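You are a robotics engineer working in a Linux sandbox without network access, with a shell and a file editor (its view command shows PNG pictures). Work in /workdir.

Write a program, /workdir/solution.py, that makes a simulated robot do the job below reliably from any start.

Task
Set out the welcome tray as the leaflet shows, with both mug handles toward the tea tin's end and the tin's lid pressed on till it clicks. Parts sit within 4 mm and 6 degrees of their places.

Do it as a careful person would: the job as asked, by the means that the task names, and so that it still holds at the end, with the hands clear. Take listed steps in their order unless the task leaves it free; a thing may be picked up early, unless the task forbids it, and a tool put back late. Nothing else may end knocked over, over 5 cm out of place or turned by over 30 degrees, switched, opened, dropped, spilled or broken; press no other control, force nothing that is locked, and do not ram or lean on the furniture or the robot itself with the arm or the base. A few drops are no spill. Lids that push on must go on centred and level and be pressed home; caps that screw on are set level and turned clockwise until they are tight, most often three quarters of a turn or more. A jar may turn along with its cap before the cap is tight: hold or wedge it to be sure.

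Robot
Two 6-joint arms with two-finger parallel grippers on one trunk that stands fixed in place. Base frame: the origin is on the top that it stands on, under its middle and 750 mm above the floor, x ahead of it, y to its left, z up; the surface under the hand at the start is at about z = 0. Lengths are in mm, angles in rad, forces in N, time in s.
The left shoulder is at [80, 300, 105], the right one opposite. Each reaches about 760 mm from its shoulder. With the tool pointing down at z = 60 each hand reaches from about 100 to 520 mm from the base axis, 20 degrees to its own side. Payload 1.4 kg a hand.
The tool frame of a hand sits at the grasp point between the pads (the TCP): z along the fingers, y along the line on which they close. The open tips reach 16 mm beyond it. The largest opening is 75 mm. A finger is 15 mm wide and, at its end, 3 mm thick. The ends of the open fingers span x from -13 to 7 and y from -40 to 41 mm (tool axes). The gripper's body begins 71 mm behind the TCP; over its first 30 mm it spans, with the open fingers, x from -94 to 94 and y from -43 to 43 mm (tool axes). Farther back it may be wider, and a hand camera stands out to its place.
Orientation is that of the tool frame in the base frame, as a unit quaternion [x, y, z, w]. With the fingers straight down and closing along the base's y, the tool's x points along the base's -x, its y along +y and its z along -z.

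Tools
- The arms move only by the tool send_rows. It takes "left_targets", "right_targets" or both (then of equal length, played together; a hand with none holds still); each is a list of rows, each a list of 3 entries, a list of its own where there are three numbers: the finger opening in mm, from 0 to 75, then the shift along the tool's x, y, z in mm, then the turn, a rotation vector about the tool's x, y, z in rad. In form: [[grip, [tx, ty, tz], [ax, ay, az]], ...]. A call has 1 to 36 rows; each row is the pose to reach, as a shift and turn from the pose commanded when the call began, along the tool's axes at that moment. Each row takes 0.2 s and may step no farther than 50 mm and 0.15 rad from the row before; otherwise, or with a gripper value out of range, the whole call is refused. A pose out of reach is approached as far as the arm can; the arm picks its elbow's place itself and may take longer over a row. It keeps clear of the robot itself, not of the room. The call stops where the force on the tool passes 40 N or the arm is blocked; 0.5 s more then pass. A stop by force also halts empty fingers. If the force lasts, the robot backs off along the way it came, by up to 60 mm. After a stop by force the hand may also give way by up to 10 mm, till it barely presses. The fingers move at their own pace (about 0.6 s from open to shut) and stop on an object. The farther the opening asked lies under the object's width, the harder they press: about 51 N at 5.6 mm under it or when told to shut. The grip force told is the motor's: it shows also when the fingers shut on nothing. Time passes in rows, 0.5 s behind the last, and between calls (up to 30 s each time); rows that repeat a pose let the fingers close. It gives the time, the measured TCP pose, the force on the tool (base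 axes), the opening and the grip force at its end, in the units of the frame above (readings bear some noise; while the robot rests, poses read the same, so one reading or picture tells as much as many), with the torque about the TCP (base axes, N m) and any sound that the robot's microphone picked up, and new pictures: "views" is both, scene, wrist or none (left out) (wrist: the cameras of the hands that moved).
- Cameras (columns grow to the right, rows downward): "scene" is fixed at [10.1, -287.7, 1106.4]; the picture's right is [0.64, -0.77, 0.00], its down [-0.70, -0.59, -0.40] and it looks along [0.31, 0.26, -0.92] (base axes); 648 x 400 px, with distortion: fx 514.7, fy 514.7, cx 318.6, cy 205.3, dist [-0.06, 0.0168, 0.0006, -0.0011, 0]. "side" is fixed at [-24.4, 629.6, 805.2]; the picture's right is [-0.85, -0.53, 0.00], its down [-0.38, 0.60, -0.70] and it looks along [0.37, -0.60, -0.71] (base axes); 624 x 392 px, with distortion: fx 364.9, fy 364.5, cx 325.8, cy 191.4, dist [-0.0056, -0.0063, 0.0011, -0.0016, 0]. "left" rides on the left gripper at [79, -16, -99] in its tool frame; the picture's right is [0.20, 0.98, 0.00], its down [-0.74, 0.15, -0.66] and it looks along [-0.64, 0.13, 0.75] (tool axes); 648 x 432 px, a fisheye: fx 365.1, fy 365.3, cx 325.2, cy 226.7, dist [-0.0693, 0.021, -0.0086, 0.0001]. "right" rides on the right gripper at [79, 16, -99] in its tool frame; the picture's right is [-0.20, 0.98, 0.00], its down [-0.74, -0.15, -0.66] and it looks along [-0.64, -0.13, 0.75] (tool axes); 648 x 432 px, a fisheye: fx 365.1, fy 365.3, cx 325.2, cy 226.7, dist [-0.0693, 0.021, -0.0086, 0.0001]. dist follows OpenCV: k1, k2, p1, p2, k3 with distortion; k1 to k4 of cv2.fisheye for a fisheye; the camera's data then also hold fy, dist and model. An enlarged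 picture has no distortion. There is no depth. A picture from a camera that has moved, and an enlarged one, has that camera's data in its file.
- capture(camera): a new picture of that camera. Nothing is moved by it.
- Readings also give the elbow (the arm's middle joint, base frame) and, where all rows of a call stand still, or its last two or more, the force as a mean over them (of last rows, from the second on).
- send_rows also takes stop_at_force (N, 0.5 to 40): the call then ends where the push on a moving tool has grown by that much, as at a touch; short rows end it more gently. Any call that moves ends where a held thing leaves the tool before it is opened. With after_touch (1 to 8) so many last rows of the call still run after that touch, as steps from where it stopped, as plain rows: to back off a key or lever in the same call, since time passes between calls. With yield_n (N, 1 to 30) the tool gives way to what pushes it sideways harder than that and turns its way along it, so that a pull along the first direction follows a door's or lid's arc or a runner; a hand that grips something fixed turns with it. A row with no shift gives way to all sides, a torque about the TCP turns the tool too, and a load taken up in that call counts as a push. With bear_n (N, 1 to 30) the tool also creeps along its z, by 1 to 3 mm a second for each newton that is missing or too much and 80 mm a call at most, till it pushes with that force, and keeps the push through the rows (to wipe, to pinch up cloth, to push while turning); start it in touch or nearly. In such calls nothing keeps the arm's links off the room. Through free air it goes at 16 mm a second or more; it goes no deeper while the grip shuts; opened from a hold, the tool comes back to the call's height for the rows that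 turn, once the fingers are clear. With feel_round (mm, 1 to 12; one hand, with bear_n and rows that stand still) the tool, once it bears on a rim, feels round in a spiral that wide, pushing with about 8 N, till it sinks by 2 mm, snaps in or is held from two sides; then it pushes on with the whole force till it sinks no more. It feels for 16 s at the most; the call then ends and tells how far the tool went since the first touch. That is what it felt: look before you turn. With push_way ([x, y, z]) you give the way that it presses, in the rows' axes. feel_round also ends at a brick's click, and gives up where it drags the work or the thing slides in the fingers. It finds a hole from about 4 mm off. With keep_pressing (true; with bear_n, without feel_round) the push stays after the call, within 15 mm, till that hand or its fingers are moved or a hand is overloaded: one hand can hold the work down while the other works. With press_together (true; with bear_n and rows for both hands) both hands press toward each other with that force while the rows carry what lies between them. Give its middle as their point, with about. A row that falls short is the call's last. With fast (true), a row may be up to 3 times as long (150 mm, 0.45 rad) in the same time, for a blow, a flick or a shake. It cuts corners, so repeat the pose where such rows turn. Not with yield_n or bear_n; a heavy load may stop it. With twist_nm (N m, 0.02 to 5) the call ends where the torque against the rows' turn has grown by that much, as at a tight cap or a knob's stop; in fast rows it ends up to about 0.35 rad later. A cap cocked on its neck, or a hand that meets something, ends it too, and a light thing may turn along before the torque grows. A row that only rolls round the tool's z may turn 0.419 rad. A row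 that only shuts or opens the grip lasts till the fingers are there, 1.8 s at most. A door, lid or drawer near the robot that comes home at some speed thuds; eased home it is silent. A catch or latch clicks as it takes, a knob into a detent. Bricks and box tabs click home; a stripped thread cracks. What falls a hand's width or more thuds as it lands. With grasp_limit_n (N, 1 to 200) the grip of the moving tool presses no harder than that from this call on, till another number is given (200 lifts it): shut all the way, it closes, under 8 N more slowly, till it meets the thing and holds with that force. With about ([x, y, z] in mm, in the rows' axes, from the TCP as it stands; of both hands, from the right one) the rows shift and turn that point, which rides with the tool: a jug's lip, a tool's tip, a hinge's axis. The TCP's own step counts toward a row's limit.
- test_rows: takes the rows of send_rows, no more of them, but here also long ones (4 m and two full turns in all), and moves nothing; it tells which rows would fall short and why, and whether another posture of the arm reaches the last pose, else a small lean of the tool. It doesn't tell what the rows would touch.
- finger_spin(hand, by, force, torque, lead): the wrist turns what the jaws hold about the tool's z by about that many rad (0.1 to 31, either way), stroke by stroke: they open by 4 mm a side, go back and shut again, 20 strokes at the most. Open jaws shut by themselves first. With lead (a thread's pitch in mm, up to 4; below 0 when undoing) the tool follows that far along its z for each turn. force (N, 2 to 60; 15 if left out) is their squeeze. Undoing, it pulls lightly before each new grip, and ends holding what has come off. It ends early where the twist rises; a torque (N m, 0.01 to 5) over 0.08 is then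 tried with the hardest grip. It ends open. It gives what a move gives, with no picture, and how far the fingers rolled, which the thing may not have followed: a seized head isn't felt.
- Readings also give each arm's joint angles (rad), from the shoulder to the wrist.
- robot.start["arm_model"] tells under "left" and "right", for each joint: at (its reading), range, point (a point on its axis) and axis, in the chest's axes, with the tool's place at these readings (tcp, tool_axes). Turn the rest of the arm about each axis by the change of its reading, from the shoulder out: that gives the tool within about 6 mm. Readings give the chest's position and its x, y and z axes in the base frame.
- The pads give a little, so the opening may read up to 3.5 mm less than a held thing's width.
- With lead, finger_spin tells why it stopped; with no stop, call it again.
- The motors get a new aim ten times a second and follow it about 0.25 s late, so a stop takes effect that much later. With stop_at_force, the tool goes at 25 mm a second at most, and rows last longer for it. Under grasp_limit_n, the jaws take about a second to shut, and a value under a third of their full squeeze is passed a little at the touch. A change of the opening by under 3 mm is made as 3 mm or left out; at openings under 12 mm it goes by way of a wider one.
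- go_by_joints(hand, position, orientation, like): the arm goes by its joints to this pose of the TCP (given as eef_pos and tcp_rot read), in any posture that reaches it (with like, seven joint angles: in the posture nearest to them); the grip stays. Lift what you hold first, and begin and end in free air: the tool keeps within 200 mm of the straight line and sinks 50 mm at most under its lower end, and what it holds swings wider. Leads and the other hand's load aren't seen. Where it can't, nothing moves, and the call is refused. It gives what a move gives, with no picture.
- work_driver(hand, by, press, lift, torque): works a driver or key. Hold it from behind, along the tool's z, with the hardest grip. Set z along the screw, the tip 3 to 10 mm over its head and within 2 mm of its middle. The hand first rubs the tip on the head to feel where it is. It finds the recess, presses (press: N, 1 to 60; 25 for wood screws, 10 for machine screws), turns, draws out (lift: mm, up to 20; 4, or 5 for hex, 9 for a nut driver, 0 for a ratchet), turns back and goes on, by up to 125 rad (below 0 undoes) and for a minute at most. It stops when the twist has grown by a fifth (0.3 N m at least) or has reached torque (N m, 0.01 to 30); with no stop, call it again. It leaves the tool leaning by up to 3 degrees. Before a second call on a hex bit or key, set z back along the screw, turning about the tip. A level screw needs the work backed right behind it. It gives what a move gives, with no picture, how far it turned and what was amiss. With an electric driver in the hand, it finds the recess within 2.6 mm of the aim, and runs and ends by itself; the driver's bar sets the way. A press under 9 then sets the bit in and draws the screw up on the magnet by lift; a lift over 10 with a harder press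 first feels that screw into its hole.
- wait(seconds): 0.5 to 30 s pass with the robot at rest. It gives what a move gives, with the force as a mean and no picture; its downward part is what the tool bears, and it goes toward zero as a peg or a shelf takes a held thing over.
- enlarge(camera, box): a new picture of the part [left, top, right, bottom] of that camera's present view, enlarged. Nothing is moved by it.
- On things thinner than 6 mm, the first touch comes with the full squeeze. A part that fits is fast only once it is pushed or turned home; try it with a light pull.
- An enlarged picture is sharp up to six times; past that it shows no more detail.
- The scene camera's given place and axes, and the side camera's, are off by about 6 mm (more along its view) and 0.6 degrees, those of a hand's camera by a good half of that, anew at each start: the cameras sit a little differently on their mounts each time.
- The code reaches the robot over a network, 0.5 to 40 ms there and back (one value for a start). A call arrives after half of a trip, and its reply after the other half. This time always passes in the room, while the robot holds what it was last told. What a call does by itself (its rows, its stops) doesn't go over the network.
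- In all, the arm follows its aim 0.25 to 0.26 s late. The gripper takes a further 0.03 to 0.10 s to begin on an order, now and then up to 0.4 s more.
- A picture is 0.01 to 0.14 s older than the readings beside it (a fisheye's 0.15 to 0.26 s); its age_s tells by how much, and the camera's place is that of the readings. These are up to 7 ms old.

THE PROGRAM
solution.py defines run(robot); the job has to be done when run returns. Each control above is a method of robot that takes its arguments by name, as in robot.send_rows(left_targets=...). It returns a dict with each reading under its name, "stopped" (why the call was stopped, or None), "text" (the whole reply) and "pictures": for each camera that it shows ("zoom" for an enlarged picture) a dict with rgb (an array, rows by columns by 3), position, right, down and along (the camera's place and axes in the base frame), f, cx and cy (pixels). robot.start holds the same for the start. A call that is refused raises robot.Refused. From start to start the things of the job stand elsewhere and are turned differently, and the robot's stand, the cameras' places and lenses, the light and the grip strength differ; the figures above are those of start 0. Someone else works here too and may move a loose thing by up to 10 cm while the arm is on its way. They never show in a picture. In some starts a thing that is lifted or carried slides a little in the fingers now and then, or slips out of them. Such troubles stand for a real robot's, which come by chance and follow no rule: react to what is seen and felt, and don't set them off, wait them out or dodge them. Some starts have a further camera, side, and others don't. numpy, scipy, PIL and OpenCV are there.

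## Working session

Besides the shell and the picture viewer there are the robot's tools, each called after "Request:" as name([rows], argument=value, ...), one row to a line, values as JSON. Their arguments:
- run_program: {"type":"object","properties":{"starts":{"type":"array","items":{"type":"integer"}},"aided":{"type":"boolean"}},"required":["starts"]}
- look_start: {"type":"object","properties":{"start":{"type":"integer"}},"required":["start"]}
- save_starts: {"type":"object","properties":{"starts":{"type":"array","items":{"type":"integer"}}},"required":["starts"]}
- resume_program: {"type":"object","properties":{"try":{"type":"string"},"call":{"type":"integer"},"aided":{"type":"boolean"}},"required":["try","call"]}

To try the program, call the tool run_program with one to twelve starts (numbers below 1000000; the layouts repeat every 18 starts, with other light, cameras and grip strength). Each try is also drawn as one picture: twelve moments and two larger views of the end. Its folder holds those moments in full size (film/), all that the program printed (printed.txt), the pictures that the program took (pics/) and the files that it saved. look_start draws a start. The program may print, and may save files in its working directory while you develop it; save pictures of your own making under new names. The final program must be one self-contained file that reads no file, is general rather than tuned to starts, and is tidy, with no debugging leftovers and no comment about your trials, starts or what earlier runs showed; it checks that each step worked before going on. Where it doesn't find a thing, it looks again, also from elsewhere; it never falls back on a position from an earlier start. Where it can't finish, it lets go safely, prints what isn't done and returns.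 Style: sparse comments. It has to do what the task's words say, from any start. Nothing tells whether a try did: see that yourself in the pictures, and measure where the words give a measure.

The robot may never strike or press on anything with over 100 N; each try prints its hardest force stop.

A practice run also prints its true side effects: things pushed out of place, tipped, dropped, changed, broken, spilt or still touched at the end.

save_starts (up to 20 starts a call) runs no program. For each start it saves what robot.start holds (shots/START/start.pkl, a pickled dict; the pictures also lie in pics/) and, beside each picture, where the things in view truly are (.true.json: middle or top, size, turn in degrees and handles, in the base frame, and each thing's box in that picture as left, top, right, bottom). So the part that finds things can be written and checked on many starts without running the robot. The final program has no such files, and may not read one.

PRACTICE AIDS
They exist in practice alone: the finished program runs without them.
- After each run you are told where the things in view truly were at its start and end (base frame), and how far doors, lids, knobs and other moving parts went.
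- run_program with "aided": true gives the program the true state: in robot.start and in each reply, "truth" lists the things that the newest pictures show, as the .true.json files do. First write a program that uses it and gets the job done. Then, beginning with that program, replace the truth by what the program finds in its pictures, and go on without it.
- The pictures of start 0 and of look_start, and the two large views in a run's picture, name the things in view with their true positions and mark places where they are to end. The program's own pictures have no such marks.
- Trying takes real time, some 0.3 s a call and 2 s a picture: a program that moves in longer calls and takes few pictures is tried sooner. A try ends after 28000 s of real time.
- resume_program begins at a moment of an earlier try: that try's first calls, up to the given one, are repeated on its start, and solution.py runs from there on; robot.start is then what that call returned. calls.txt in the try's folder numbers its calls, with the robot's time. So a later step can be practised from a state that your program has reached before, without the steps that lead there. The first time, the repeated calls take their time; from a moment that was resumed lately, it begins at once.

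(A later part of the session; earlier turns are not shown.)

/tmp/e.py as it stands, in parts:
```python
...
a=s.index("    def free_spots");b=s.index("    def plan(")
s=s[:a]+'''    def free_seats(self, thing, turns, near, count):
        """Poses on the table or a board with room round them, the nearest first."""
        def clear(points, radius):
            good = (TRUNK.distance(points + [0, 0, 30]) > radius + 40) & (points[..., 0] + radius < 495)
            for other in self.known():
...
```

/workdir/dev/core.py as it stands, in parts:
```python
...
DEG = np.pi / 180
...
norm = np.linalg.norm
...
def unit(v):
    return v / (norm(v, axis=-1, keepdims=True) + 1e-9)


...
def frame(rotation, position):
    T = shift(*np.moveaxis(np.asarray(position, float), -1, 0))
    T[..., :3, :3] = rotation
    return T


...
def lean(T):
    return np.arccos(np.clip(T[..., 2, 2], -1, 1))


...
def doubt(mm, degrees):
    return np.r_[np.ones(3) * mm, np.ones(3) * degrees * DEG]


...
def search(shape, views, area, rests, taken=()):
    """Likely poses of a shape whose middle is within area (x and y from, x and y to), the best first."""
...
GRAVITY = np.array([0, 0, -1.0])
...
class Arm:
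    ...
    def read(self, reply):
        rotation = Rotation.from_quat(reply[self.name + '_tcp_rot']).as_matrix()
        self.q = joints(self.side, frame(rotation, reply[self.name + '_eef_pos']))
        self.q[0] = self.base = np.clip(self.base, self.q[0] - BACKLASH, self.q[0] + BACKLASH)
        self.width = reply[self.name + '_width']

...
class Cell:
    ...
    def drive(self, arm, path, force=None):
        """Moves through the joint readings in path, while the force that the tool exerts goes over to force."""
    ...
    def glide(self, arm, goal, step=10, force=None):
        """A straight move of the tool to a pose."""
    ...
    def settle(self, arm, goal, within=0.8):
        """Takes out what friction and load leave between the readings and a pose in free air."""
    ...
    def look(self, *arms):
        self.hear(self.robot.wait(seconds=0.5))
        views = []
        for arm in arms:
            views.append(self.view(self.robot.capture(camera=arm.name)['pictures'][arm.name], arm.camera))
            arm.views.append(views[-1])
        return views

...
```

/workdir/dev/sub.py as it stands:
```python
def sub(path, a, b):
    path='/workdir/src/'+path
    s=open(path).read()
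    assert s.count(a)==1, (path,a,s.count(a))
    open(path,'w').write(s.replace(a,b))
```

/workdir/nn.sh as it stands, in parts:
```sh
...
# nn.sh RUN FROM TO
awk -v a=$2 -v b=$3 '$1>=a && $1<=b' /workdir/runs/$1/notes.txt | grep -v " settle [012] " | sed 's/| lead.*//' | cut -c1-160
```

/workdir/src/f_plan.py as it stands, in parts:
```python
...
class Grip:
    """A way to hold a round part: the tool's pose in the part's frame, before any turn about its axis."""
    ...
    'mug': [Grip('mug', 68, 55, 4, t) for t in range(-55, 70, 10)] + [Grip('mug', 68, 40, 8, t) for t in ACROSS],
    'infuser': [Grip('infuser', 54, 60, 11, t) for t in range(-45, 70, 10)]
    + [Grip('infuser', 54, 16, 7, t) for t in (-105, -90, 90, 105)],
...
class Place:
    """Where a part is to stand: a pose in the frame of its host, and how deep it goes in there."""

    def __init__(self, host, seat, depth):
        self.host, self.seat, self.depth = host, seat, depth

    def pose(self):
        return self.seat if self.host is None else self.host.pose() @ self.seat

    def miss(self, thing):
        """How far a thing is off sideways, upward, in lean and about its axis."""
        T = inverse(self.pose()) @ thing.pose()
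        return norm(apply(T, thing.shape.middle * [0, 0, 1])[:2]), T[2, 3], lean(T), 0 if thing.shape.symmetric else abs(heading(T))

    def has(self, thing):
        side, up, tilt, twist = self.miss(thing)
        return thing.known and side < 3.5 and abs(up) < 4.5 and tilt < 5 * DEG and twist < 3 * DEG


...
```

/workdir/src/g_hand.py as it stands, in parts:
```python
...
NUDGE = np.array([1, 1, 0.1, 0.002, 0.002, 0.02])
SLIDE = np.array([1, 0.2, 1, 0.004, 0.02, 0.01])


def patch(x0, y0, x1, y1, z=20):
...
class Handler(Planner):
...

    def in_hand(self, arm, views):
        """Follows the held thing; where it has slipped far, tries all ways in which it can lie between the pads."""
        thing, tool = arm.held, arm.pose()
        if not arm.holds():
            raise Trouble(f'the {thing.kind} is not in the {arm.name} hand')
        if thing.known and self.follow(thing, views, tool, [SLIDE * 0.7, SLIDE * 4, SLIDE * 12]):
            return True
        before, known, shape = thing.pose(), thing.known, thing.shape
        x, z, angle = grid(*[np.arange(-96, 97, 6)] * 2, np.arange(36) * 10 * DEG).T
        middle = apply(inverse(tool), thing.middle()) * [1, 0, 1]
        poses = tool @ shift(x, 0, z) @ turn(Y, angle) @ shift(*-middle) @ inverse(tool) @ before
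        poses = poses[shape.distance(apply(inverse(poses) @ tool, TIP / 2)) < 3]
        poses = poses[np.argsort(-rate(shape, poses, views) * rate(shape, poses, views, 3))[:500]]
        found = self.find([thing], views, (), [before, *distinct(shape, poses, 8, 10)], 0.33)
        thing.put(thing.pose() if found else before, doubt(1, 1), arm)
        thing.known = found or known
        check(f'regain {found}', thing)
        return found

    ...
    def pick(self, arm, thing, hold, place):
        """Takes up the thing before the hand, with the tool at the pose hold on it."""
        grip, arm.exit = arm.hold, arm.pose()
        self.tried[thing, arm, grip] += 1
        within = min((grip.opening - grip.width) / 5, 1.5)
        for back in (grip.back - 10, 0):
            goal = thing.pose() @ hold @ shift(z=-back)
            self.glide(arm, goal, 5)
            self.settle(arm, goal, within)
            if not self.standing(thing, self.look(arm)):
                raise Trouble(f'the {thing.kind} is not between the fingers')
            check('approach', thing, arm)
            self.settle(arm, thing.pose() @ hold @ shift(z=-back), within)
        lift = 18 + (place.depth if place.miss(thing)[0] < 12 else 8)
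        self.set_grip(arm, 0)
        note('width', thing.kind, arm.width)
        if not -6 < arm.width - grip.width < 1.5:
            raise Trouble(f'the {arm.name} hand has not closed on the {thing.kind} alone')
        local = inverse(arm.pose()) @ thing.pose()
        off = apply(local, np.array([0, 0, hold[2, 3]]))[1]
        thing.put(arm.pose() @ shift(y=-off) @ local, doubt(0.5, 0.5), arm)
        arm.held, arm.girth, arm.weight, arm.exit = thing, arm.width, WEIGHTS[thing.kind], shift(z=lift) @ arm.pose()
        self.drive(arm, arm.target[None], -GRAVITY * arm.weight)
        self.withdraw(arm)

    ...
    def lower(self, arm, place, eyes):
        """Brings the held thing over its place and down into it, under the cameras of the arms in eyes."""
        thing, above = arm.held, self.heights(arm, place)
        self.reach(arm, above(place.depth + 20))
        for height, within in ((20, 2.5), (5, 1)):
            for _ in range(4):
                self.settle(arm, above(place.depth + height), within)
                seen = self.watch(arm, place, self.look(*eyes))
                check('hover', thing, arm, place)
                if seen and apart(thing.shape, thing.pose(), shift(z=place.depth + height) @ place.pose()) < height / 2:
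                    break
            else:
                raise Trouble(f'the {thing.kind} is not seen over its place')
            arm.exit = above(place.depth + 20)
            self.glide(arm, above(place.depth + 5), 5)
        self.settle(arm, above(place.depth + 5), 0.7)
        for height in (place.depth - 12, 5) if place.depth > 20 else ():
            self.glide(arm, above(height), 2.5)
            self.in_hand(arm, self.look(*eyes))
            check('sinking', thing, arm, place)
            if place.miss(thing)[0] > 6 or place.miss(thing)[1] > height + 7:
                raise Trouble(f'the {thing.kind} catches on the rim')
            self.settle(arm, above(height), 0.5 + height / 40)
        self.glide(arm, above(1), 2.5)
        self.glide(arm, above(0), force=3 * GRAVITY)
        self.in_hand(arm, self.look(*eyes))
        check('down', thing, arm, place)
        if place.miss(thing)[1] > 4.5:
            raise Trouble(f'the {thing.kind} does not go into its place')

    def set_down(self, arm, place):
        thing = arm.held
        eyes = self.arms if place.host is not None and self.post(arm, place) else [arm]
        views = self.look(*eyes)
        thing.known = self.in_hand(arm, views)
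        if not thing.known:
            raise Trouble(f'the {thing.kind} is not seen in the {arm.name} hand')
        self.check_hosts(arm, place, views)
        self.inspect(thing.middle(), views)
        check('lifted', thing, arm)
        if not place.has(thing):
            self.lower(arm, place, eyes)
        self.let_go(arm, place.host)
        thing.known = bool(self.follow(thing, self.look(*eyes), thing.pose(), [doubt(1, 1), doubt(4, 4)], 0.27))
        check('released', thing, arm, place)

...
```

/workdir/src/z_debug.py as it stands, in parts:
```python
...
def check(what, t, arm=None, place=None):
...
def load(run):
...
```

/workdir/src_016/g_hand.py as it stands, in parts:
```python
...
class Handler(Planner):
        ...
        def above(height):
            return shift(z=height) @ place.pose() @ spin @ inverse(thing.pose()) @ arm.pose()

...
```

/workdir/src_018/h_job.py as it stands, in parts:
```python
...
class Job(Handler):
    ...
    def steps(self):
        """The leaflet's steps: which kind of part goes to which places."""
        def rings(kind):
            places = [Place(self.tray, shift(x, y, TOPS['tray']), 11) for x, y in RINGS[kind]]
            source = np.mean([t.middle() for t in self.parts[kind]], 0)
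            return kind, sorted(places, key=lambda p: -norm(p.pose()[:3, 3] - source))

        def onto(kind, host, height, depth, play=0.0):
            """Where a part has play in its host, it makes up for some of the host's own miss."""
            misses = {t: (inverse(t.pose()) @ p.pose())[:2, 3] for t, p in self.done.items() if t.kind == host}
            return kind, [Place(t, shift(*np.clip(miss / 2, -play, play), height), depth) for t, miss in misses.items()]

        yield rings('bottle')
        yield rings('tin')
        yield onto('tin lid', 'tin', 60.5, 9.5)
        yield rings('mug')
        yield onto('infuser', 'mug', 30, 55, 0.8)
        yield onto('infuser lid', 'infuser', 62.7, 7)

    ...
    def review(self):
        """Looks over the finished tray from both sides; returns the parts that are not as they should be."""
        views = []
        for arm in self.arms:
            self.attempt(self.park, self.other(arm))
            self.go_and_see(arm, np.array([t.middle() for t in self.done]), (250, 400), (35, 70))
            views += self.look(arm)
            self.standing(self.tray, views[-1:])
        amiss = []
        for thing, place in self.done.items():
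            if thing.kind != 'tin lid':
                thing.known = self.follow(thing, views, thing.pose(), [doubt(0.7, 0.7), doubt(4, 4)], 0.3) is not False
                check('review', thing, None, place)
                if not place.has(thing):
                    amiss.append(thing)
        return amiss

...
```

```bash
cd /workdir && grep -n "tin lid" runs/019_start44/notes.txt | head -3 | cut -c1-60; awk '/plan tin lid/{f=1} f' runs/019_start44/notes.txt | grep -v " settle [012] " | sed 's/| lead.*//' | cut -c1-170 | awk '/plan mug/{exit} {print}' | head -70; grep -E "review|located" runs/019_start44/notes.txt | cut -c1-170 | head -12
```

```text
8:45 found tin lid 0.83 False True [83. 77. 76. 72.]
22:45 survey tin lid true [268.0, -317.0, 16.0] 0 err [ 5.3 
34:50 follow tin lid 0.6 27 2
170 plan tin lid 8.3 right direct [ -3.9 -15.9 139.6  40.9   3.3  10.4] 4
175 follow tin lid 0.68 101 2
175 follow infuser lid 0.71 94 2
178 follow tin lid 0.62 91 1
178 approach tin lid true [268.0, -317.0, 16.0] 0 err [ 4.3  6.  -0.7] 0.1 
181 follow tin lid 0.56 76 1
181 approach tin lid true [268.0, -317.0, 16.0] 0 err [ 4.2  6.1 -0.7] 0.1 
182 width tin lid 53.1
188 follow tin lid 0.64 98 2
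188 follow tray 0.69 865 2
188 follow tin 0.49 96 2
189 follow infuser lid 0.73 100 3
189 lifted tin lid true [268.0, -318.0, 41.0] 0 err [4.2 6.7 0.2] 0.4 
193 follow tin lid 0.53 117 2
193 follow tray 0.67 1523 2
193 follow tin 0.57 215 2
193 hover tin lid true [294.0, -101.0, 107.0] 1 err [2.9 5.7 0.4] -0.5 | miss [ 0.3 -0.6 28.8] 0.9 0.0 | host [2.4 6.3 0.6] 0.4 
198 follow tin lid 0.48 117 2
198 follow tray 0.66 1504 2
198 follow tin 0.58 161 2
198 hover tin lid true [293.0, -101.0, 92.0] 0 err [3.6 6.2 0. ] 0.5 | miss [ 0.2 -0.1 13.4] 0.3 0.0 | host [2.2 6.3 0.6] 0.5 
204 follow tin lid 0.35 117 2
204 found tin lid 0.34 True False [36. 36. 34.]
204 regain True tin lid true [294.0, -101.0, 79.0] 0 err [ 3.2  5.7 -1.3] 178.9
204 down tin lid true [294.0, -101.0, 79.0] 0 err [ 3.2  5.7 -1.3] 178.9 | miss [ 0.8 -0.6 14. ] 178.8 0.0 | host [2.2 7.3 0.7] 0.5 
204 TROUBLE the tin lid does not go into its place
205 TROUBLE the tin lid cannot be set down as it is held
217 found tin lid 0.56 True False [56. 55. 52. 33. 20. 18. 15.]
217 located tin lid true [293.0, -101.0, 79.0] 0 err [3.9 5.4 1. ] 0.9
217 plan tin lid 5.2 left direct [-60.2  29.   76.5  50.5  -3.2  -1.6] 5
223 follow tin lid 0.38 145 2
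226 follow tin lid 0.44 100 1
226 approach tin lid true [293.0, -101.0, 79.0] 0 err [4.  5.  0.7] 0.5 
229 follow tin lid 0.49 99 1
229 approach tin lid true [293.0, -101.0, 79.0] 0 err [4.  5.  0.7] 0.4 
230 width tin lid 53.4
236 follow tin lid 0.55 103 2
236 follow tray 0.64 1016 2
236 follow tin 0.54 231 2
237 lifted tin lid true [293.0, -103.0, 106.0] 0 err [3.6 6.3 0.8] 0.5 
241 follow tin lid 0.57 104 2
241 follow tray 0.63 1024 2
241 follow tin 0.53 229 2
241 hover tin lid true [292.0, -102.0, 106.0] 0 err [3.7 6.3 0.2] 0.7 | miss [-1.  -0.2 27.6] 0.1 0.0 | host [3.4 6.8 0.6] 0.7 
246 follow tin lid 0.49 113 2
246 follow tray 0.64 1023 2
246 follow tin 0.55 191 2
246 hover tin lid true [293.0, -102.0, 93.0] 0 err [ 3.3  6.4 -0.4] 1.0 | miss [-0.3 -0.1 14. ] 0.4 0.0 | host [3.3 6.8 0.6] 0.7 
252 follow tin lid 0.35 119 2
252 regain False tin lid true [293.0, -102.0, 79.0] 0 err [ 4.1  6.6 -0.4] 0.8
252 down tin lid true [293.0, -102.0, 79.0] 0 err [ 4.1  6.6 -0.4] 0.8 | miss [ 0.5 -0.  -0. ] 0.1 0.0 | host [3.3 6.8 0.6] 0.7 
258 follow tin lid 0.37 163 2
258 released tin lid true [294.0, -102.0, 79.0] 0 err [3.1 6.  0.7] 0.4 | miss [ 0.6 -0.6  1. ] 0.3 0.0 | host [3.2 6.8 0.7] 0.7 
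258 presser 4.3 right 6.0 [  0.  144.1 118.6 -58.6 -10.2   0.9]
263 follow tray 0.67 954 1
263 follow tin 0.43 18 1
270 STOP/SOUND None snap
270 press 26 [-1.8 -0.  -3.9]
217 located tin lid true [293.0, -101.0, 79.0] 0 err [3.9 5.4 1. ] 0.9
552 review bottle true [386.0, 83.0, 92.0] 0 err [4.5 7.6 0.1] 1.1 | miss [-0.7 -0.4  0. ] 0.6 0.0 | host [3.2 6.8 2.3] 0.5
552 review bottle true [386.0, -36.0, 92.0] 0 err [ 5.1  7.1 -0.7] 0.5 | miss [ 0.1  0.6 -0.5] 0.5 0.0 | host [3.2 6.7 2.3] 0.5
552 review tin true [293.0, -102.0, 45.0] 0 err [ 2.3  5.  -2. ] 0.6 | miss [-2.7 -2.7 -2.4] 0.5 0.0 | host [3.5 6.8 2.3] 0.6
552 review mug true [294.0, 10.0, 53.0] 0 err [3.4 5.7 0.6] 0.6 | miss [0.6 0.2 0.4] 0.3 0.1 | host [3.5 6.8 2.3] 0.6
552 review mug true [293.0, 131.0, 53.0] 0 err [2.6 5.7 0.9] 0.4 | miss [-0.5  1.3  0.5] 0.3 1.9 | host [3.6 6.8 2.3] 0.5
552 review infuser true [294.0, 25.0, 75.0] 0 err [ 4.2  5.5 -0.4] 0.1 | miss [ 0.8  0.4 -0.7] 0.5 0.0 | host [3.5 5.9 0.4] 0.6
552 review infuser true [293.0, 143.0, 75.0] 0 err [1.9 7.  0.4] 0.9 | miss [-0.7 -1.6 -0.3] 0.6 0.0 | host [2.4 6.  0.8] 0.5
552 review infuser lid true [294.0, 25.0, 119.0] 0 err [3.  6.5 0.3] 0.1 | miss [-0.9  1.   0.7] 0.1 0.0 | host [ 4.   5.5 -0.1] 0.1
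552 review infuser lid true [292.0, 142.0, 119.0] 0 err [2.8 6.5 0.4] 0.3 | miss [-0.5 -1.5  0.2] 0.4 0.0 | host [1.9 6.9 0.5] 0.7
560 review bottle true [386.0, 83.0, 92.0] 0 err [ 4.6  6.8 -0. ] 0.3 | miss [ 0.3 -1.8 -0.1] 0.3 0.0 | host [3.6 7.1 2.3] 0.5
560 review bottle true [386.0, -36.0, 92.0] 0 err [ 5.1  6.6 -0.2] 0.6 | miss [-0.  0. -0.] 0.6 0.0 | host [3.5 7.  2.3] 0.5
```

```bash
cd /workdir && cat > dev/acc.py <<'E'
import re,sys,glob,numpy as np,collections
D=collections.defaultdict(list);np.set_printoptions(precision=1,suppress=True,linewidth=200)
for f in sorted(g for p in sys.argv[1:] for g in glob.glob(f'runs/{p}*/notes.txt')):
    L=open(f).read().split('\n');R=[l for l in L if ' review ' in l][:9]
    if len(R)<9 or 'true' not in R[0]: continue
    P=collections.defaultdict(list)
    for l in R:
        m=re.search(r'review (.*?) true (\[.*?\])',l)
        if m: P[m[1]].append(np.array(eval(m[2])))
    if any(len(P[k])<2 for k in ('mug','infuser','infuser lid')): continue
    for i in P['infuser']:
        m=min(P['mug'],key=lambda p:np.linalg.norm(p-i));l=min(P['infuser lid'],key=lambda p:np.linalg.norm(p-i))
        h=P['tin'][0][:2]-P['mug'][0][:2];h/=np.linalg.norm(h);a=P['mug'][0][:2]-P['mug'][1][:2];a/=np.linalg.norm(a);a*=np.sign(a@h)
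        ax=m[:2]-15*a
        D['inf-mug'].append(np.linalg.norm(i[:2]-ax));D['lid-inf'].append(np.linalg.norm(l[:2]-i[:2]));D['lid-mug'].append(np.linalg.norm(l[:2]-ax))
        if D['lid-mug'][-1]>3: print(f,i[:2]-ax,l[:2]-i[:2])
for k,v in D.items(): print(k,len(v),np.percentile(v,[50,80,95,100]))
E
python3 dev/acc.py 015 016 017 018 019; awk '/plan infuser /{n++} n==2' runs/019_start53/notes.txt | grep -vE "follow" | sed 's/| lead.*//' | cut -c1-170 | head -24; grep -B3 -A3 "TROUBLE" runs/019_start39/notes.txt | cut -c1-150
```

```text
runs/015_start13/notes.txt [-1.9  2.4] [-1.  0.]
runs/015_start13/notes.txt [-0.9  2.4] [-1.  0.]
runs/015_start15/notes.txt [-2.2  2. ] [0. 2.]
runs/015_start3/notes.txt [-0.5  1. ] [1. 2.]
runs/015_start3/notes.txt [-2.5  1. ] [-1.  1.]
runs/016_start13/notes.txt [-2.   0.5] [-1. -1.]
runs/016_start14/notes.txt [-0.4  2.1] [-1.  1.]
runs/016_start15/notes.txt [1.1 3. ] [0. 1.]
runs/017_start18/notes.txt [-1.9  2. ] [0. 1.]
runs/017_start22/notes.txt [-2.3  1.1] [-1.  0.]
runs/017_start27/notes.txt [-2.1  0. ] [-1.  1.]
runs/019_start36/notes.txt [-0. -2.] [-1. -2.]
runs/019_start41/notes.txt [-0.1 -3. ] [-1. -2.]
runs/019_start44/notes.txt [ 0.1 -3. ] [-1. -1.]
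runs/019_start51/notes.txt [-0.1  1. ] [-1.  2.]
runs/019_start55/notes.txt [0.4 1. ] [0. 2.]
inf-mug 52 [1.3 2.3 3.  3.2]
lid-inf 52 [1.4 1.4 2.2 2.2]
lid-mug 52 [2.2 3.3 4.1 5.1]
372 plan infuser 3.7 left direct [22.8 12.7 98.6 54.9  1.9  6.7] 6
378 settle 0 0.3 0.1
380 approach infuser true [377.0, 435.0, 43.0] 0 err [ 3.6  7.1 -0.5] 0.3 
380 settle 0 0.3 0.1
381 settle 0 0.5 0.2
383 approach infuser true [377.0, 435.0, 43.0] 0 err [ 3.5  7.  -0.5] 0.3 
383 settle 0 0.3 0.3
384 width infuser 52.0
390 lifted infuser true [378.0, 435.0, 67.0] 0 err [3.  6.7 0.4] 1.0 
392 settle 1 1.4 0.3
395 hover infuser true [277.0, 177.0, 150.0] 0 err [4.1 7.4 1.4] 0.7 | miss [-0.7  1.5 75.5] 0.5 0.0 | host [3.4 6.2 1. ] -0.1 
396 settle 0 0.8 0.4
399 hover infuser true [278.0, 177.0, 134.0] 0 err [3.6 6.9 1.6] 0.7 | miss [-0.1  0.9 59.7] 0.4 0.0 | host [3.3 6.2 1. ] -0.1 
401 settle 1 0.8 0.3
405 sinking infuser true [278.0, 176.0, 119.0] 1 err [4.1 6.7 0.9] -0.4 | miss [ 0.4 -0.5 43.9] 0.2 0.0 | host [3.3 6.2 1. ] -0.1 
405 settle 0 0.8 0.3
409 sinking infuser true [278.0, 176.0, 81.0] 1 err [3.8 6.4 1.4] -0.5 | miss [ 0.4 -0.8  6.4] 0.3 0.0 | host [3.3 6.2 1. ] -0.1 
410 settle 1 0.6 0.4
415 down infuser true [278.0, 177.0, 75.0] 1 err [3.3 7.1 1. ] -0.4 | miss [-0.3  1.   0. ] 0.2 0.0 | host [3.3 6.2 1. ] -0.1 
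421 released infuser true [278.0, 177.0, 75.0] 0 err [3.7 7.  1. ] 1.3 | miss [-0.3  1.   0.1] 0.9 0.0 | host [3.3 6.2 1. ] -0.1 
379 approach infuser true [327.0, 335.0, 43.0] 0 err [-7.9 -4.1 -0.3] 0.2 | lead [ 1.7  1.4  1.9 -3.5 -0.4 -0.5]
379 settle 0 1.3 0.3
380 width infuser 57.8
380 TROUBLE the left hand has not closed on the infuser alone
382 plan infuser 3.8 left direct [  7.  -19.  129.2  40.1  -3.4  -8.2] 7
387 follow infuser lid 0.61 171 2
387 follow infuser 0.59 299 2
```

```bash
cd /workdir && for s in 53 41 44 36 51 55; do echo == $s; grep -E "(hover|down|released) infuser lid|(down|released) infuser true|released mug" runs/019_start$s/notes.txt | sed 's/| lead.*//; s/true //; s/infuser/inf/' | awk '{k=$2 $3 $4; if ($2=="hover" && !(h++%2)) next; print}' | cut -c1-140 | awk '/, 1[0-9][0-9]\.0, |, 5[0-9]\.0, /' | tail -6; done
```

```text
== 53
451 hover inf lid [278.0, 57.0, 131.0] 0 err [3.7 5.8 1. ] 0.4 | miss [-0.2  0.8 12.3] 0.2 0.0 | host [3.5 5.9 1. ] 0.6 
463 down inf lid [277.0, 55.0, 119.0] 0 err [3.4 7.4 1.1] 0.5 | miss [-1.4  0.3  0.4] 0.2 0.0 | host [3.5 5.9 1. ] 0.6 
469 released inf lid [277.0, 55.0, 119.0] 0 err [3.5 7.3 1.1] 0.2 | miss [-1.3  0.3  0.4] 0.4 0.0 | host [3.5 5.9 1. ] 0.6 
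499 hover inf lid [278.0, 178.0, 131.0] 0 err [3.7 7.1 0.7] 0.9 | miss [-0.6  1.1 11.7] 0.3 0.0 | host [3.8 6.7 1.3] 0.8 
508 down inf lid [279.0, 179.0, 119.0] 0 err [4.  6.7 0.6] 0.7 | miss [ 0.7  1.6 -0.4] 0.1 0.0 | host [3.8 5.7 1.3] 0.8 
514 released inf lid [280.0, 179.0, 119.0] 0 err [3.6 6.8 0.5] 0.7 | miss [ 1.3  1.9 -0.5] 0.5 0.0 | host [2.7 5.7 1.3] 0.8 
== 41
331 released mug [279.0, 111.0, 53.0] 0 err [5.6 3.5 0.6] 0.0 | miss [0.7 0.7 0.9] 0.3 0.2 | host [5.4 3.7 2.1] -0.2 
426 down inf [279.0, 123.0, 75.0] 0 err [5.4 4.5 0.2] 0.7 | miss [-0.4 -1.6 -0.2] 0.4 0.0 | host [5.9 3.5 0.5] 0.1 
432 released inf [279.0, 123.0, 75.0] 0 err [6.  4.1 0.5] 1.3 | miss [-0.2 -2.1  0. ] 1.0 0.0 | host [5.8 3.5 0.5] 0.1 
509 hover inf lid [279.0, 124.0, 130.0] 1 err [6.5 4.3 0.2] -0.3 | miss [ 0.   0.9 10.9] 0.5 0.0 | host [6.  4.3 0.6] 0.6 
519 down inf lid [278.0, 121.0, 119.0] 0 err [6.6 5.1 0.1] 0.8 | miss [-0.9 -1.1 -0.1] 0.2 0.0 | host [6.  4.3 0.6] 0.6 
525 released inf lid [278.0, 121.0, 119.0] 0 err [6.3 5.6 0.3] 0.4 | miss [-1.1 -0.5  0. ] 0.3 0.0 | host [6.  4.3 0.6] 0.6 
== 44
354 released mug [293.0, 131.0, 53.0] 0 err [2.5 5.6 1.3] -0.2 | miss [-0.8  1.1  1. ] 0.2 0.5 | host [3.6 7.  2.2] 0.4 
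452 down inf [293.0, 145.0, 75.0] 0 err [2.3 6.8 0.6] 0.9 | miss [-0.6  1.  -0.3] 0.7 0.0 | host [2.6 5.6 0.9] 0.7 
458 released inf [292.0, 144.0, 75.0] 0 err [3.  7.3 0.6] 0.9 | miss [-0.8  0.6 -0.3] 0.7 0.0 | host [2.6 5.6 0.9] -0.3 
529 hover inf lid [293.0, 144.0, 130.0] 0 err [3.6 5.7 0.4] 0.6 | miss [ 0.5  0.5 10.8] 0.3 0.0 | host [2.6 6.4 0.9] 0.8 
538 down inf lid [293.0, 142.0, 119.0] 1 err [2.8 6.2 0.5] -0.2 | miss [-0.4 -1.1 -0.1] 0.3 0.0 | host [2.6 6.4 0.9] 0.8 
544 released inf lid [292.0, 142.0, 119.0] 0 err [3.2 5.9 0.4] 0.4 | miss [-1.  -1.3 -0.1] 0.4 0.0 | host [2.7 6.4 0.9] 0.8 
== 36
314 released mug [266.0, 122.0, 53.0] 0 err [2.7 2.3 1. ] -0.3 | miss [-0.   0.6  0.6] 0.3 0.8 | host [3.1 3.4 2.3] 0.6 
407 down inf [264.0, 136.0, 75.0] 0 err [3.8 3.8 0.3] 0.8 | miss [-0.7  0.7 -0.5] 0.5 0.0 | host [2.9 2.6 0.9] 0.2 
413 released inf [264.0, 136.0, 75.0] 0 err [4.1 3.7 0.8] 1.0 | miss [-0.5  0.4 -0.1] 0.5 0.0 | host [2.9 2.5 0.9] 0.2 
482 hover inf lid [265.0, 136.0, 130.0] 0 err [3.9 3.1 1. ] 0.8 | miss [ 0.1 -0.7 11.4] 0.2 0.0 | host [4.2 3.8 0.9] 0.7 
488 down inf lid [264.0, 134.0, 119.0] 0 err [4.5 3.  0.2] 1.0 | miss [-0.4 -2.8 -0.4] 0.3 0.0 | host [3.2 4.8 0.9] 0.7 
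494 released inf lid [264.0, 133.0, 119.0] 0 err [3.7 3.6 0.6] 0.7 | miss [-1.1 -3.1 -0.1] 0.4 0.0 | host [3.2 4.8 0.9] 0.7 
== 51
315 released mug [278.0, 110.0, 53.0] 0 err [9.1 4.9 1.4] -0.8 | miss [ 1.1 -0.5  1. ] 0.2 0.4 | host [7.4 5.3 2.5] -0.3 
405 down inf [279.0, 126.0, 75.0] 0 err [9.1 5.6 0.9] 0.1 | miss [ 0.   1.1 -0.4] 0.4 0.0 | host [9.5 5.4 1.3] -0.4 
411 released inf [279.0, 126.0, 75.0] 0 err [9.2 6.2 1.3] 0.5 | miss [0.2 1.3 0. ] 0.4 0.0 | host [9.5 5.4 1.3] -0.4 
484 hover inf lid [279.0, 127.0, 130.0] 1 err [10.1  5.9  1.3] -0.1 | miss [-0.1  0.4 11.2] 0.3 0.0 | host [9.6 6.2 1.4] 0.8 
491 down inf lid [278.0, 128.0, 119.0] 1 err [10.4  5.4  1.2] -0.2 | miss [-0.7  0.8  0. ] 0.2 0.0 | host [9.6 6.2 1.4] 0.8 
497 released inf lid [278.0, 128.0, 119.0] 0 err [9.7 5.  1.2] 0.6 | miss [-1.4  0.6  0.1] 0.5 0.0 | host [9.6 6.3 1.4] 0.8 
== 55
349 released mug [293.0, 112.0, 53.0] 0 err [-1.3  5.2  0.6] 0.5 | miss [ 0.9 -0.2  1. ] 0.1 0.1 | host [-1.4  5.5  1.9] 0.6 
440 down inf [293.0, 127.0, 75.0] 0 err [-1.2  5.8 -0.1] 0.8 | miss [ 0.1  0.6 -0.4] 0.7 0.0 | host [-0.9  5.3  0.3] 0.2 
446 released inf [293.0, 127.0, 75.0] 0 err [-1.1  5.9  0.1] 0.9 | miss [ 0.2  0.5 -0.2] 0.6 0.0 | host [-0.9  5.2  0.3] 0.2 
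520 hover inf lid [293.0, 127.0, 131.0] 0 err [-0.6  6.   0.2] 0.2 | miss [ 0.3 -0.2 12.4] 0.2 0.0 | host [-1.1  6.3  0.1] 0.3 
526 down inf lid [291.0, 126.0, 119.0] 0 err [-0.1  5.7 -0.4] 0.5 | miss [-1.3 -1.6 -0.2] 0.3 0.0 | host [-0.1  6.3  0.1] 0.3 
532 released inf lid [291.0, 126.0, 119.0] 0 err [-0.2  5.7 -0.2] 0.5 | miss [-1.4 -1.5  0. ] 0.5 0.0 | host [-0.   6.2  0.1] 0.3 
```

```bash
cd /workdir && cat > dev/t36.py <<'E'
from t10 import *
# reading drift in the last steps of lowering
out=collections.defaultdict(list)
for run in sys.argv[1:]:
    start,L,ST=load(run);del ST
    for l in open(f'runs/{run}/notes.txt'):
        if ' down ' not in l: continue
        c=int(l.split()[0]);kind=l.split(' down ')[1].split(' true')[0]
        S=[(k,o) for n,k,o in L[c-12:c] if n=='send_rows'][-3:]
        s='left' if 'left_targets' in S[-1][0] else 'right'
        A=[(k,o) for n,k,o in L[c:c+8] if n=='send_rows'][:2]
        P=[frame(Rotation.from_quat(o[s+'_tcp_rot']).as_matrix(),o[s+'_eef_pos']) for k,o in S+A]
        h=unit(P[0][:2,2]);B=np.array([[h[0],h[1],0],[-h[1],h[0],0],[0,0,1]])
        out[kind].append(np.r_[180-lean(P[0])/DEG,np.concatenate([B@(b[:3,3]-a[:3,3]) for a,b in zip(P,P[1:])])])
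for k,v in out.items():
    v=np.array(v);print(k,len(v));print(' mean',v.mean(0));print(' std ',v.std(0))
E
python3 dev/t36.py 019_start36 019_start37 019_start39 019_start41 019_start51 019_start53 019_start55
```

```text
bottle 16
 mean [ 44.9  -0.    0.2 -13.4  -1.1   0.1  -2.6   0.3   0.2   0.7  -0.5  -0.1  -0.9]
 std  [20.9  0.3  0.7  3.9  0.3  0.7  0.9  0.4  0.7  0.4  0.8  0.5  1.2]
tin 7
 mean [ 15.6  -0.    0.  -14.3  -0.9   0.2  -1.9   0.1  -0.    0.3  -0.1   0.1   0. ]
 std  [2.6 0.5 0.5 0.7 0.3 0.3 0.7 0.2 0.5 0.2 0.5 0.4 0.3]
tin lid 7
 mean [ 13.8   0.   -0.1 -12.8  -0.3   0.1  -1.6   0.5  -0.4   0.5  -0.   -0.1  -0.1]
 std  [5.4 0.3 0.4 0.6 0.3 0.2 0.7 0.3 0.8 0.1 0.3 0.1 0.2]
mug 14
 mean [  6.2  -0.1  -0.2 -14.6   0.3   0.   -0.9  -0.1   0.1   0.4   0.    0.1  -0.1]
 std  [3.5 0.6 0.6 0.6 0.6 0.4 0.5 0.8 0.5 0.2 0.3 0.4 0.2]
infuser 14
 mean [21.4  0.2  0.1 -4.2 -0.5 -0.1 -1.5  0.3 -0.   0.4 -0.3 -0.1 -0.5]
 std  [5.2 0.7 0.6 1.  0.4 0.6 0.8 0.3 0.5 0.3 0.7 0.3 0.7]
infuser lid 14
 mean [ 20.9  -0.    0.  -10.9  -1.    0.3  -2.1  -0.   -0.1   0.5   0.2   0.1   0.1]
 std  [8.3 0.6 0.6 1.  0.7 0.6 1.  0.2 0.8 0.3 0.5 0.4 0.4]
```

```bash
cd /workdir && for k in "tin lid" "infuser lid" infuser mug tin bottle; do for w in down released lifted; do echo -n "$k $w: "; grep -hE -B4 " $w $k true" runs/01[6-9]*/notes.txt | grep -E "follow $k [0-9]| $w $k true" | awk -v w=$w '$2=="follow"{q=$(NF-2)} $2==w{print q}' | sort -n | awk '{a[NR]=$1} END{print NR, a[1],a[2],a[3],a[int(NR/4)],a[int(NR/2)]}'; done; done; cat dev/t24.py | head -20
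```

```text
tin lid down: 25 0.29 0.33 0.34 0.35 0.38
tin lid released: 24 0.37 0.4 0.4 0.43 0.46
tin lid lifted: 31 0.52 0.55 0.55 0.59 0.62
infuser lid down: 45 0.42 0.45 0.45 0.49 0.52
infuser lid released: 45 0.4 0.43 0.43 0.47 0.51
infuser lid lifted: 51 0.44 0.46 0.48 0.54 0.57
infuser down: 48 0.45 0.45 0.45 0.49 0.53
infuser released: 48 0.48 0.48 0.49 0.52 0.54
infuser lifted: 52 0.48 0.49 0.49 0.52 0.54
mug down: 51 0.43 0.44 0.44 0.48 0.51
mug released: 51 0.51 0.51 0.53 0.56 0.58
mug lifted: 62 0.42 0.46 0.47 0.53 0.56
tin down: 30 0.49 0.49 0.49 0.5 0.53
tin released: 30 0.49 0.5 0.51 0.57 0.6
tin lifted: 31 0.5 0.5 0.51 0.54 0.56
bottle down: 59 0.4 0.48 0.48 0.57 0.6
bottle released: 59 0.48 0.5 0.51 0.56 0.59
bottle lifted: 77   0.0 0.49 0.57
from t10 import *
run,kind=sys.argv[1:3]
start,L,ST=load(run);ims=[]
for c in map(int,sys.argv[3].split(',')):
    core.LOG[:]=L[:c]
    for _,_,o in L[:c]: core._truth(o)
    for sig in eval(sys.argv[4]):
        j,V=pickle.loads(ST[c])
        if V[0].camera.kind=='scene' and c-1 in ST:
            V=[View(list(L[v.index][2]['pictures'].values())[0],next(a for a in j.arms if a.name==v.camera.kind).camera,{a:(a.q,a.width) for a in j.arms}) for v in pickle.loads(ST[c-1])[1]]+V
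        ts=[t for t in j.things if t.kind==kind];t=ts[int(sys.argv[5]) if len(sys.argv)>5 else 0];t.known=True
        t.loosen(doubt(*sig));f=Fit(t,V,j.known());f.commit()
        print(c,sig,round(f.quality,2),round(f.support),[round(Fit(t,[v],j.known()).quality,2) for v in V],*core._err(t))
        for v in V:
            p=v.project(apply(inverse(v.pose()),t.middle()));im=draw(v,[t],3);x,y=(np.clip(p,60,v.size-60)*3).astype(int);ims.append(im[y-180:y+180,x-180:x+180])
mont(ims,'v/a.png',6,.8)
```

```bash
cd /workdir && python3 dev/t24.py 019_start44 "tin lid" 198,204,258 "[(0.3,0.3)]"
```

```text
198 (0.3, 0.3) 0.47 117 [np.float64(0.44), np.float64(0.48)] true [293.0, -101.0, 92.0] 0 err [ 3.6  6.1 -0.2] 0.5
204 (0.3, 0.3) 0.36 116 [np.float64(0.31), np.float64(0.36)] true [294.0, -101.0, 79.0] 0 err [ 3.2  5.8 -0.2] 0.7
258 (0.3, 0.3) 0.38 164 [np.float64(0.43), np.float64(0.25)] true [294.0, -102.0, 79.0] 0 err [3.3 6.  0.3] 0.5
```

View /workdir/v/a.png

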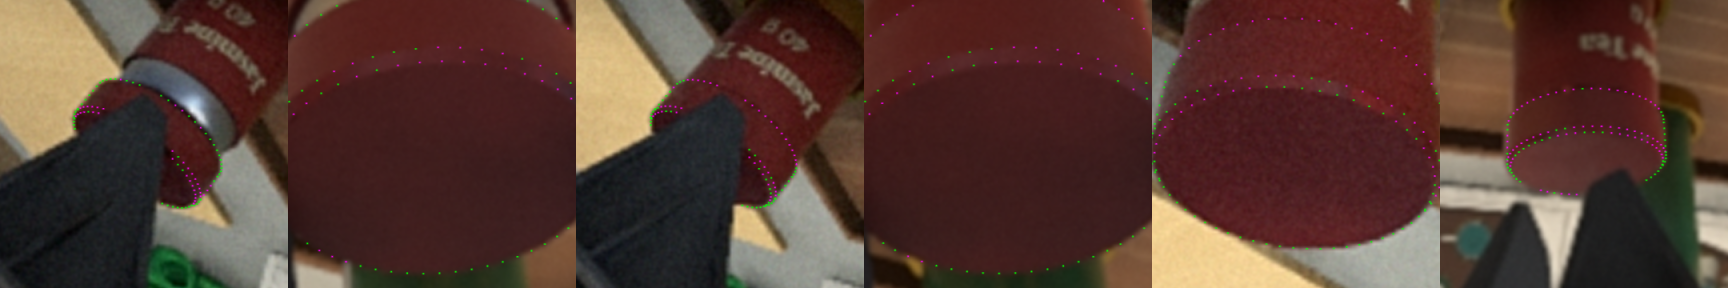

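```bash
cd /workdir && cat > /tmp/e.py <<'E'
import sys;sys.path.insert(0,'dev')
from sub import sub
sub('g_hand.py',"def in_hand(self, arm, views):","def in_hand(self, arm, views, least=0.36):")
sub('g_hand.py',"[SLIDE * 0.7, SLIDE * 4, SLIDE * 12]):","[SLIDE * 0.7, SLIDE * 4, SLIDE * 12], least):")
sub('g_hand.py',"np.arange(36) * 10 * DEG).T","np.arange(-12, 13) * 10 * DEG).T")
sub('g_hand.py',"""            self.in_hand(arm, self.look(*eyes))
            check('sinking'""","""            self.in_hand(arm, self.look(*eyes), FAINT)
            check('sinking'""")
sub('g_hand.py',"""        self.glide(arm, above(1), 2.5)
        self.glide(arm, above(0), force=3 * GRAVITY)
        self.in_hand(arm, self.look(*eyes))
""","""        self.glide(arm, above(2), 2.5)
        if place.play:
            self.settle(arm, above(2), 0.5)
        self.glide(arm, above(-1), 1.5)
        self.drive(arm, arm.target[None], 2 * GRAVITY)
        self.in_hand(arm, self.look(*eyes), FAINT)
""")
sub('g_hand.py',"[doubt(1, 1), doubt(4, 4)], 0.27))","[doubt(1, 1), doubt(4, 4)], FAINT))")
sub('g_hand.py',"SLIDE = np.array([1, 0.2, 1, 0.004, 0.02, 0.01])\n","SLIDE = np.array([1, 0.2, 1, 0.004, 0.02, 0.01])\nFAINT = 0.25          # the share of its edges that a part shows even against a host of its own colour\n")
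sub('g_hand.py',"/ 5, 1.5)","/ 5, 1.2)")
sub('f_plan.py',"Grip('infuser', 54, 60, 11, t)","Grip('infuser', 54, 60.8, 11, t)")
sub('f_plan.py','''    """Where a part is to stand: a pose in the frame of its host, and how deep it goes in there."""

    def __init__(self, host, seat, depth):
        self.host, self.seat, self.depth = host, seat, depth
''','''    """Where a part is to stand: a pose in the frame of its host, how deep it goes in and how much play it has."""

    def __init__(self, host, seat, depth, play=0.0):
        self.host, self.seat, self.depth, self.play = host, seat, depth, play
''')
sub('f_plan.py','''    def has(self, thing):
        side, up, tilt, twist = self.miss(thing)
        return thing.known and side < 3.5 and abs(up) < 4.5 and tilt < 5 * DEG and twist < 3 * DEG
''','''    def has(self, thing, slack=1.0):
        return thing.known and (np.abs(self.miss(thing)) < slack * np.array([3.5, 4.5, 5 * DEG, 3 * DEG])).all()
''')
sub('h_job.py',"height), depth) for t, miss","height), depth, play) for t, miss")
sub('h_job.py',"62.7, 7)","62.7, 7, 0.6)")
sub('h_job.py',"doubt(4, 4)], 0.3) is not False","doubt(4, 4)], FAINT) is not False")
sub('h_job.py',"""                if not place.has(thing):
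                    amiss""","""                if not place.has(thing, 1.7):
                    amiss""")
E
python3 /tmp/e.py && ./build.sh && rm -f runs/01[678]*/log.pkl.x; du -sh runs
```

```text
8.8G	runs
```

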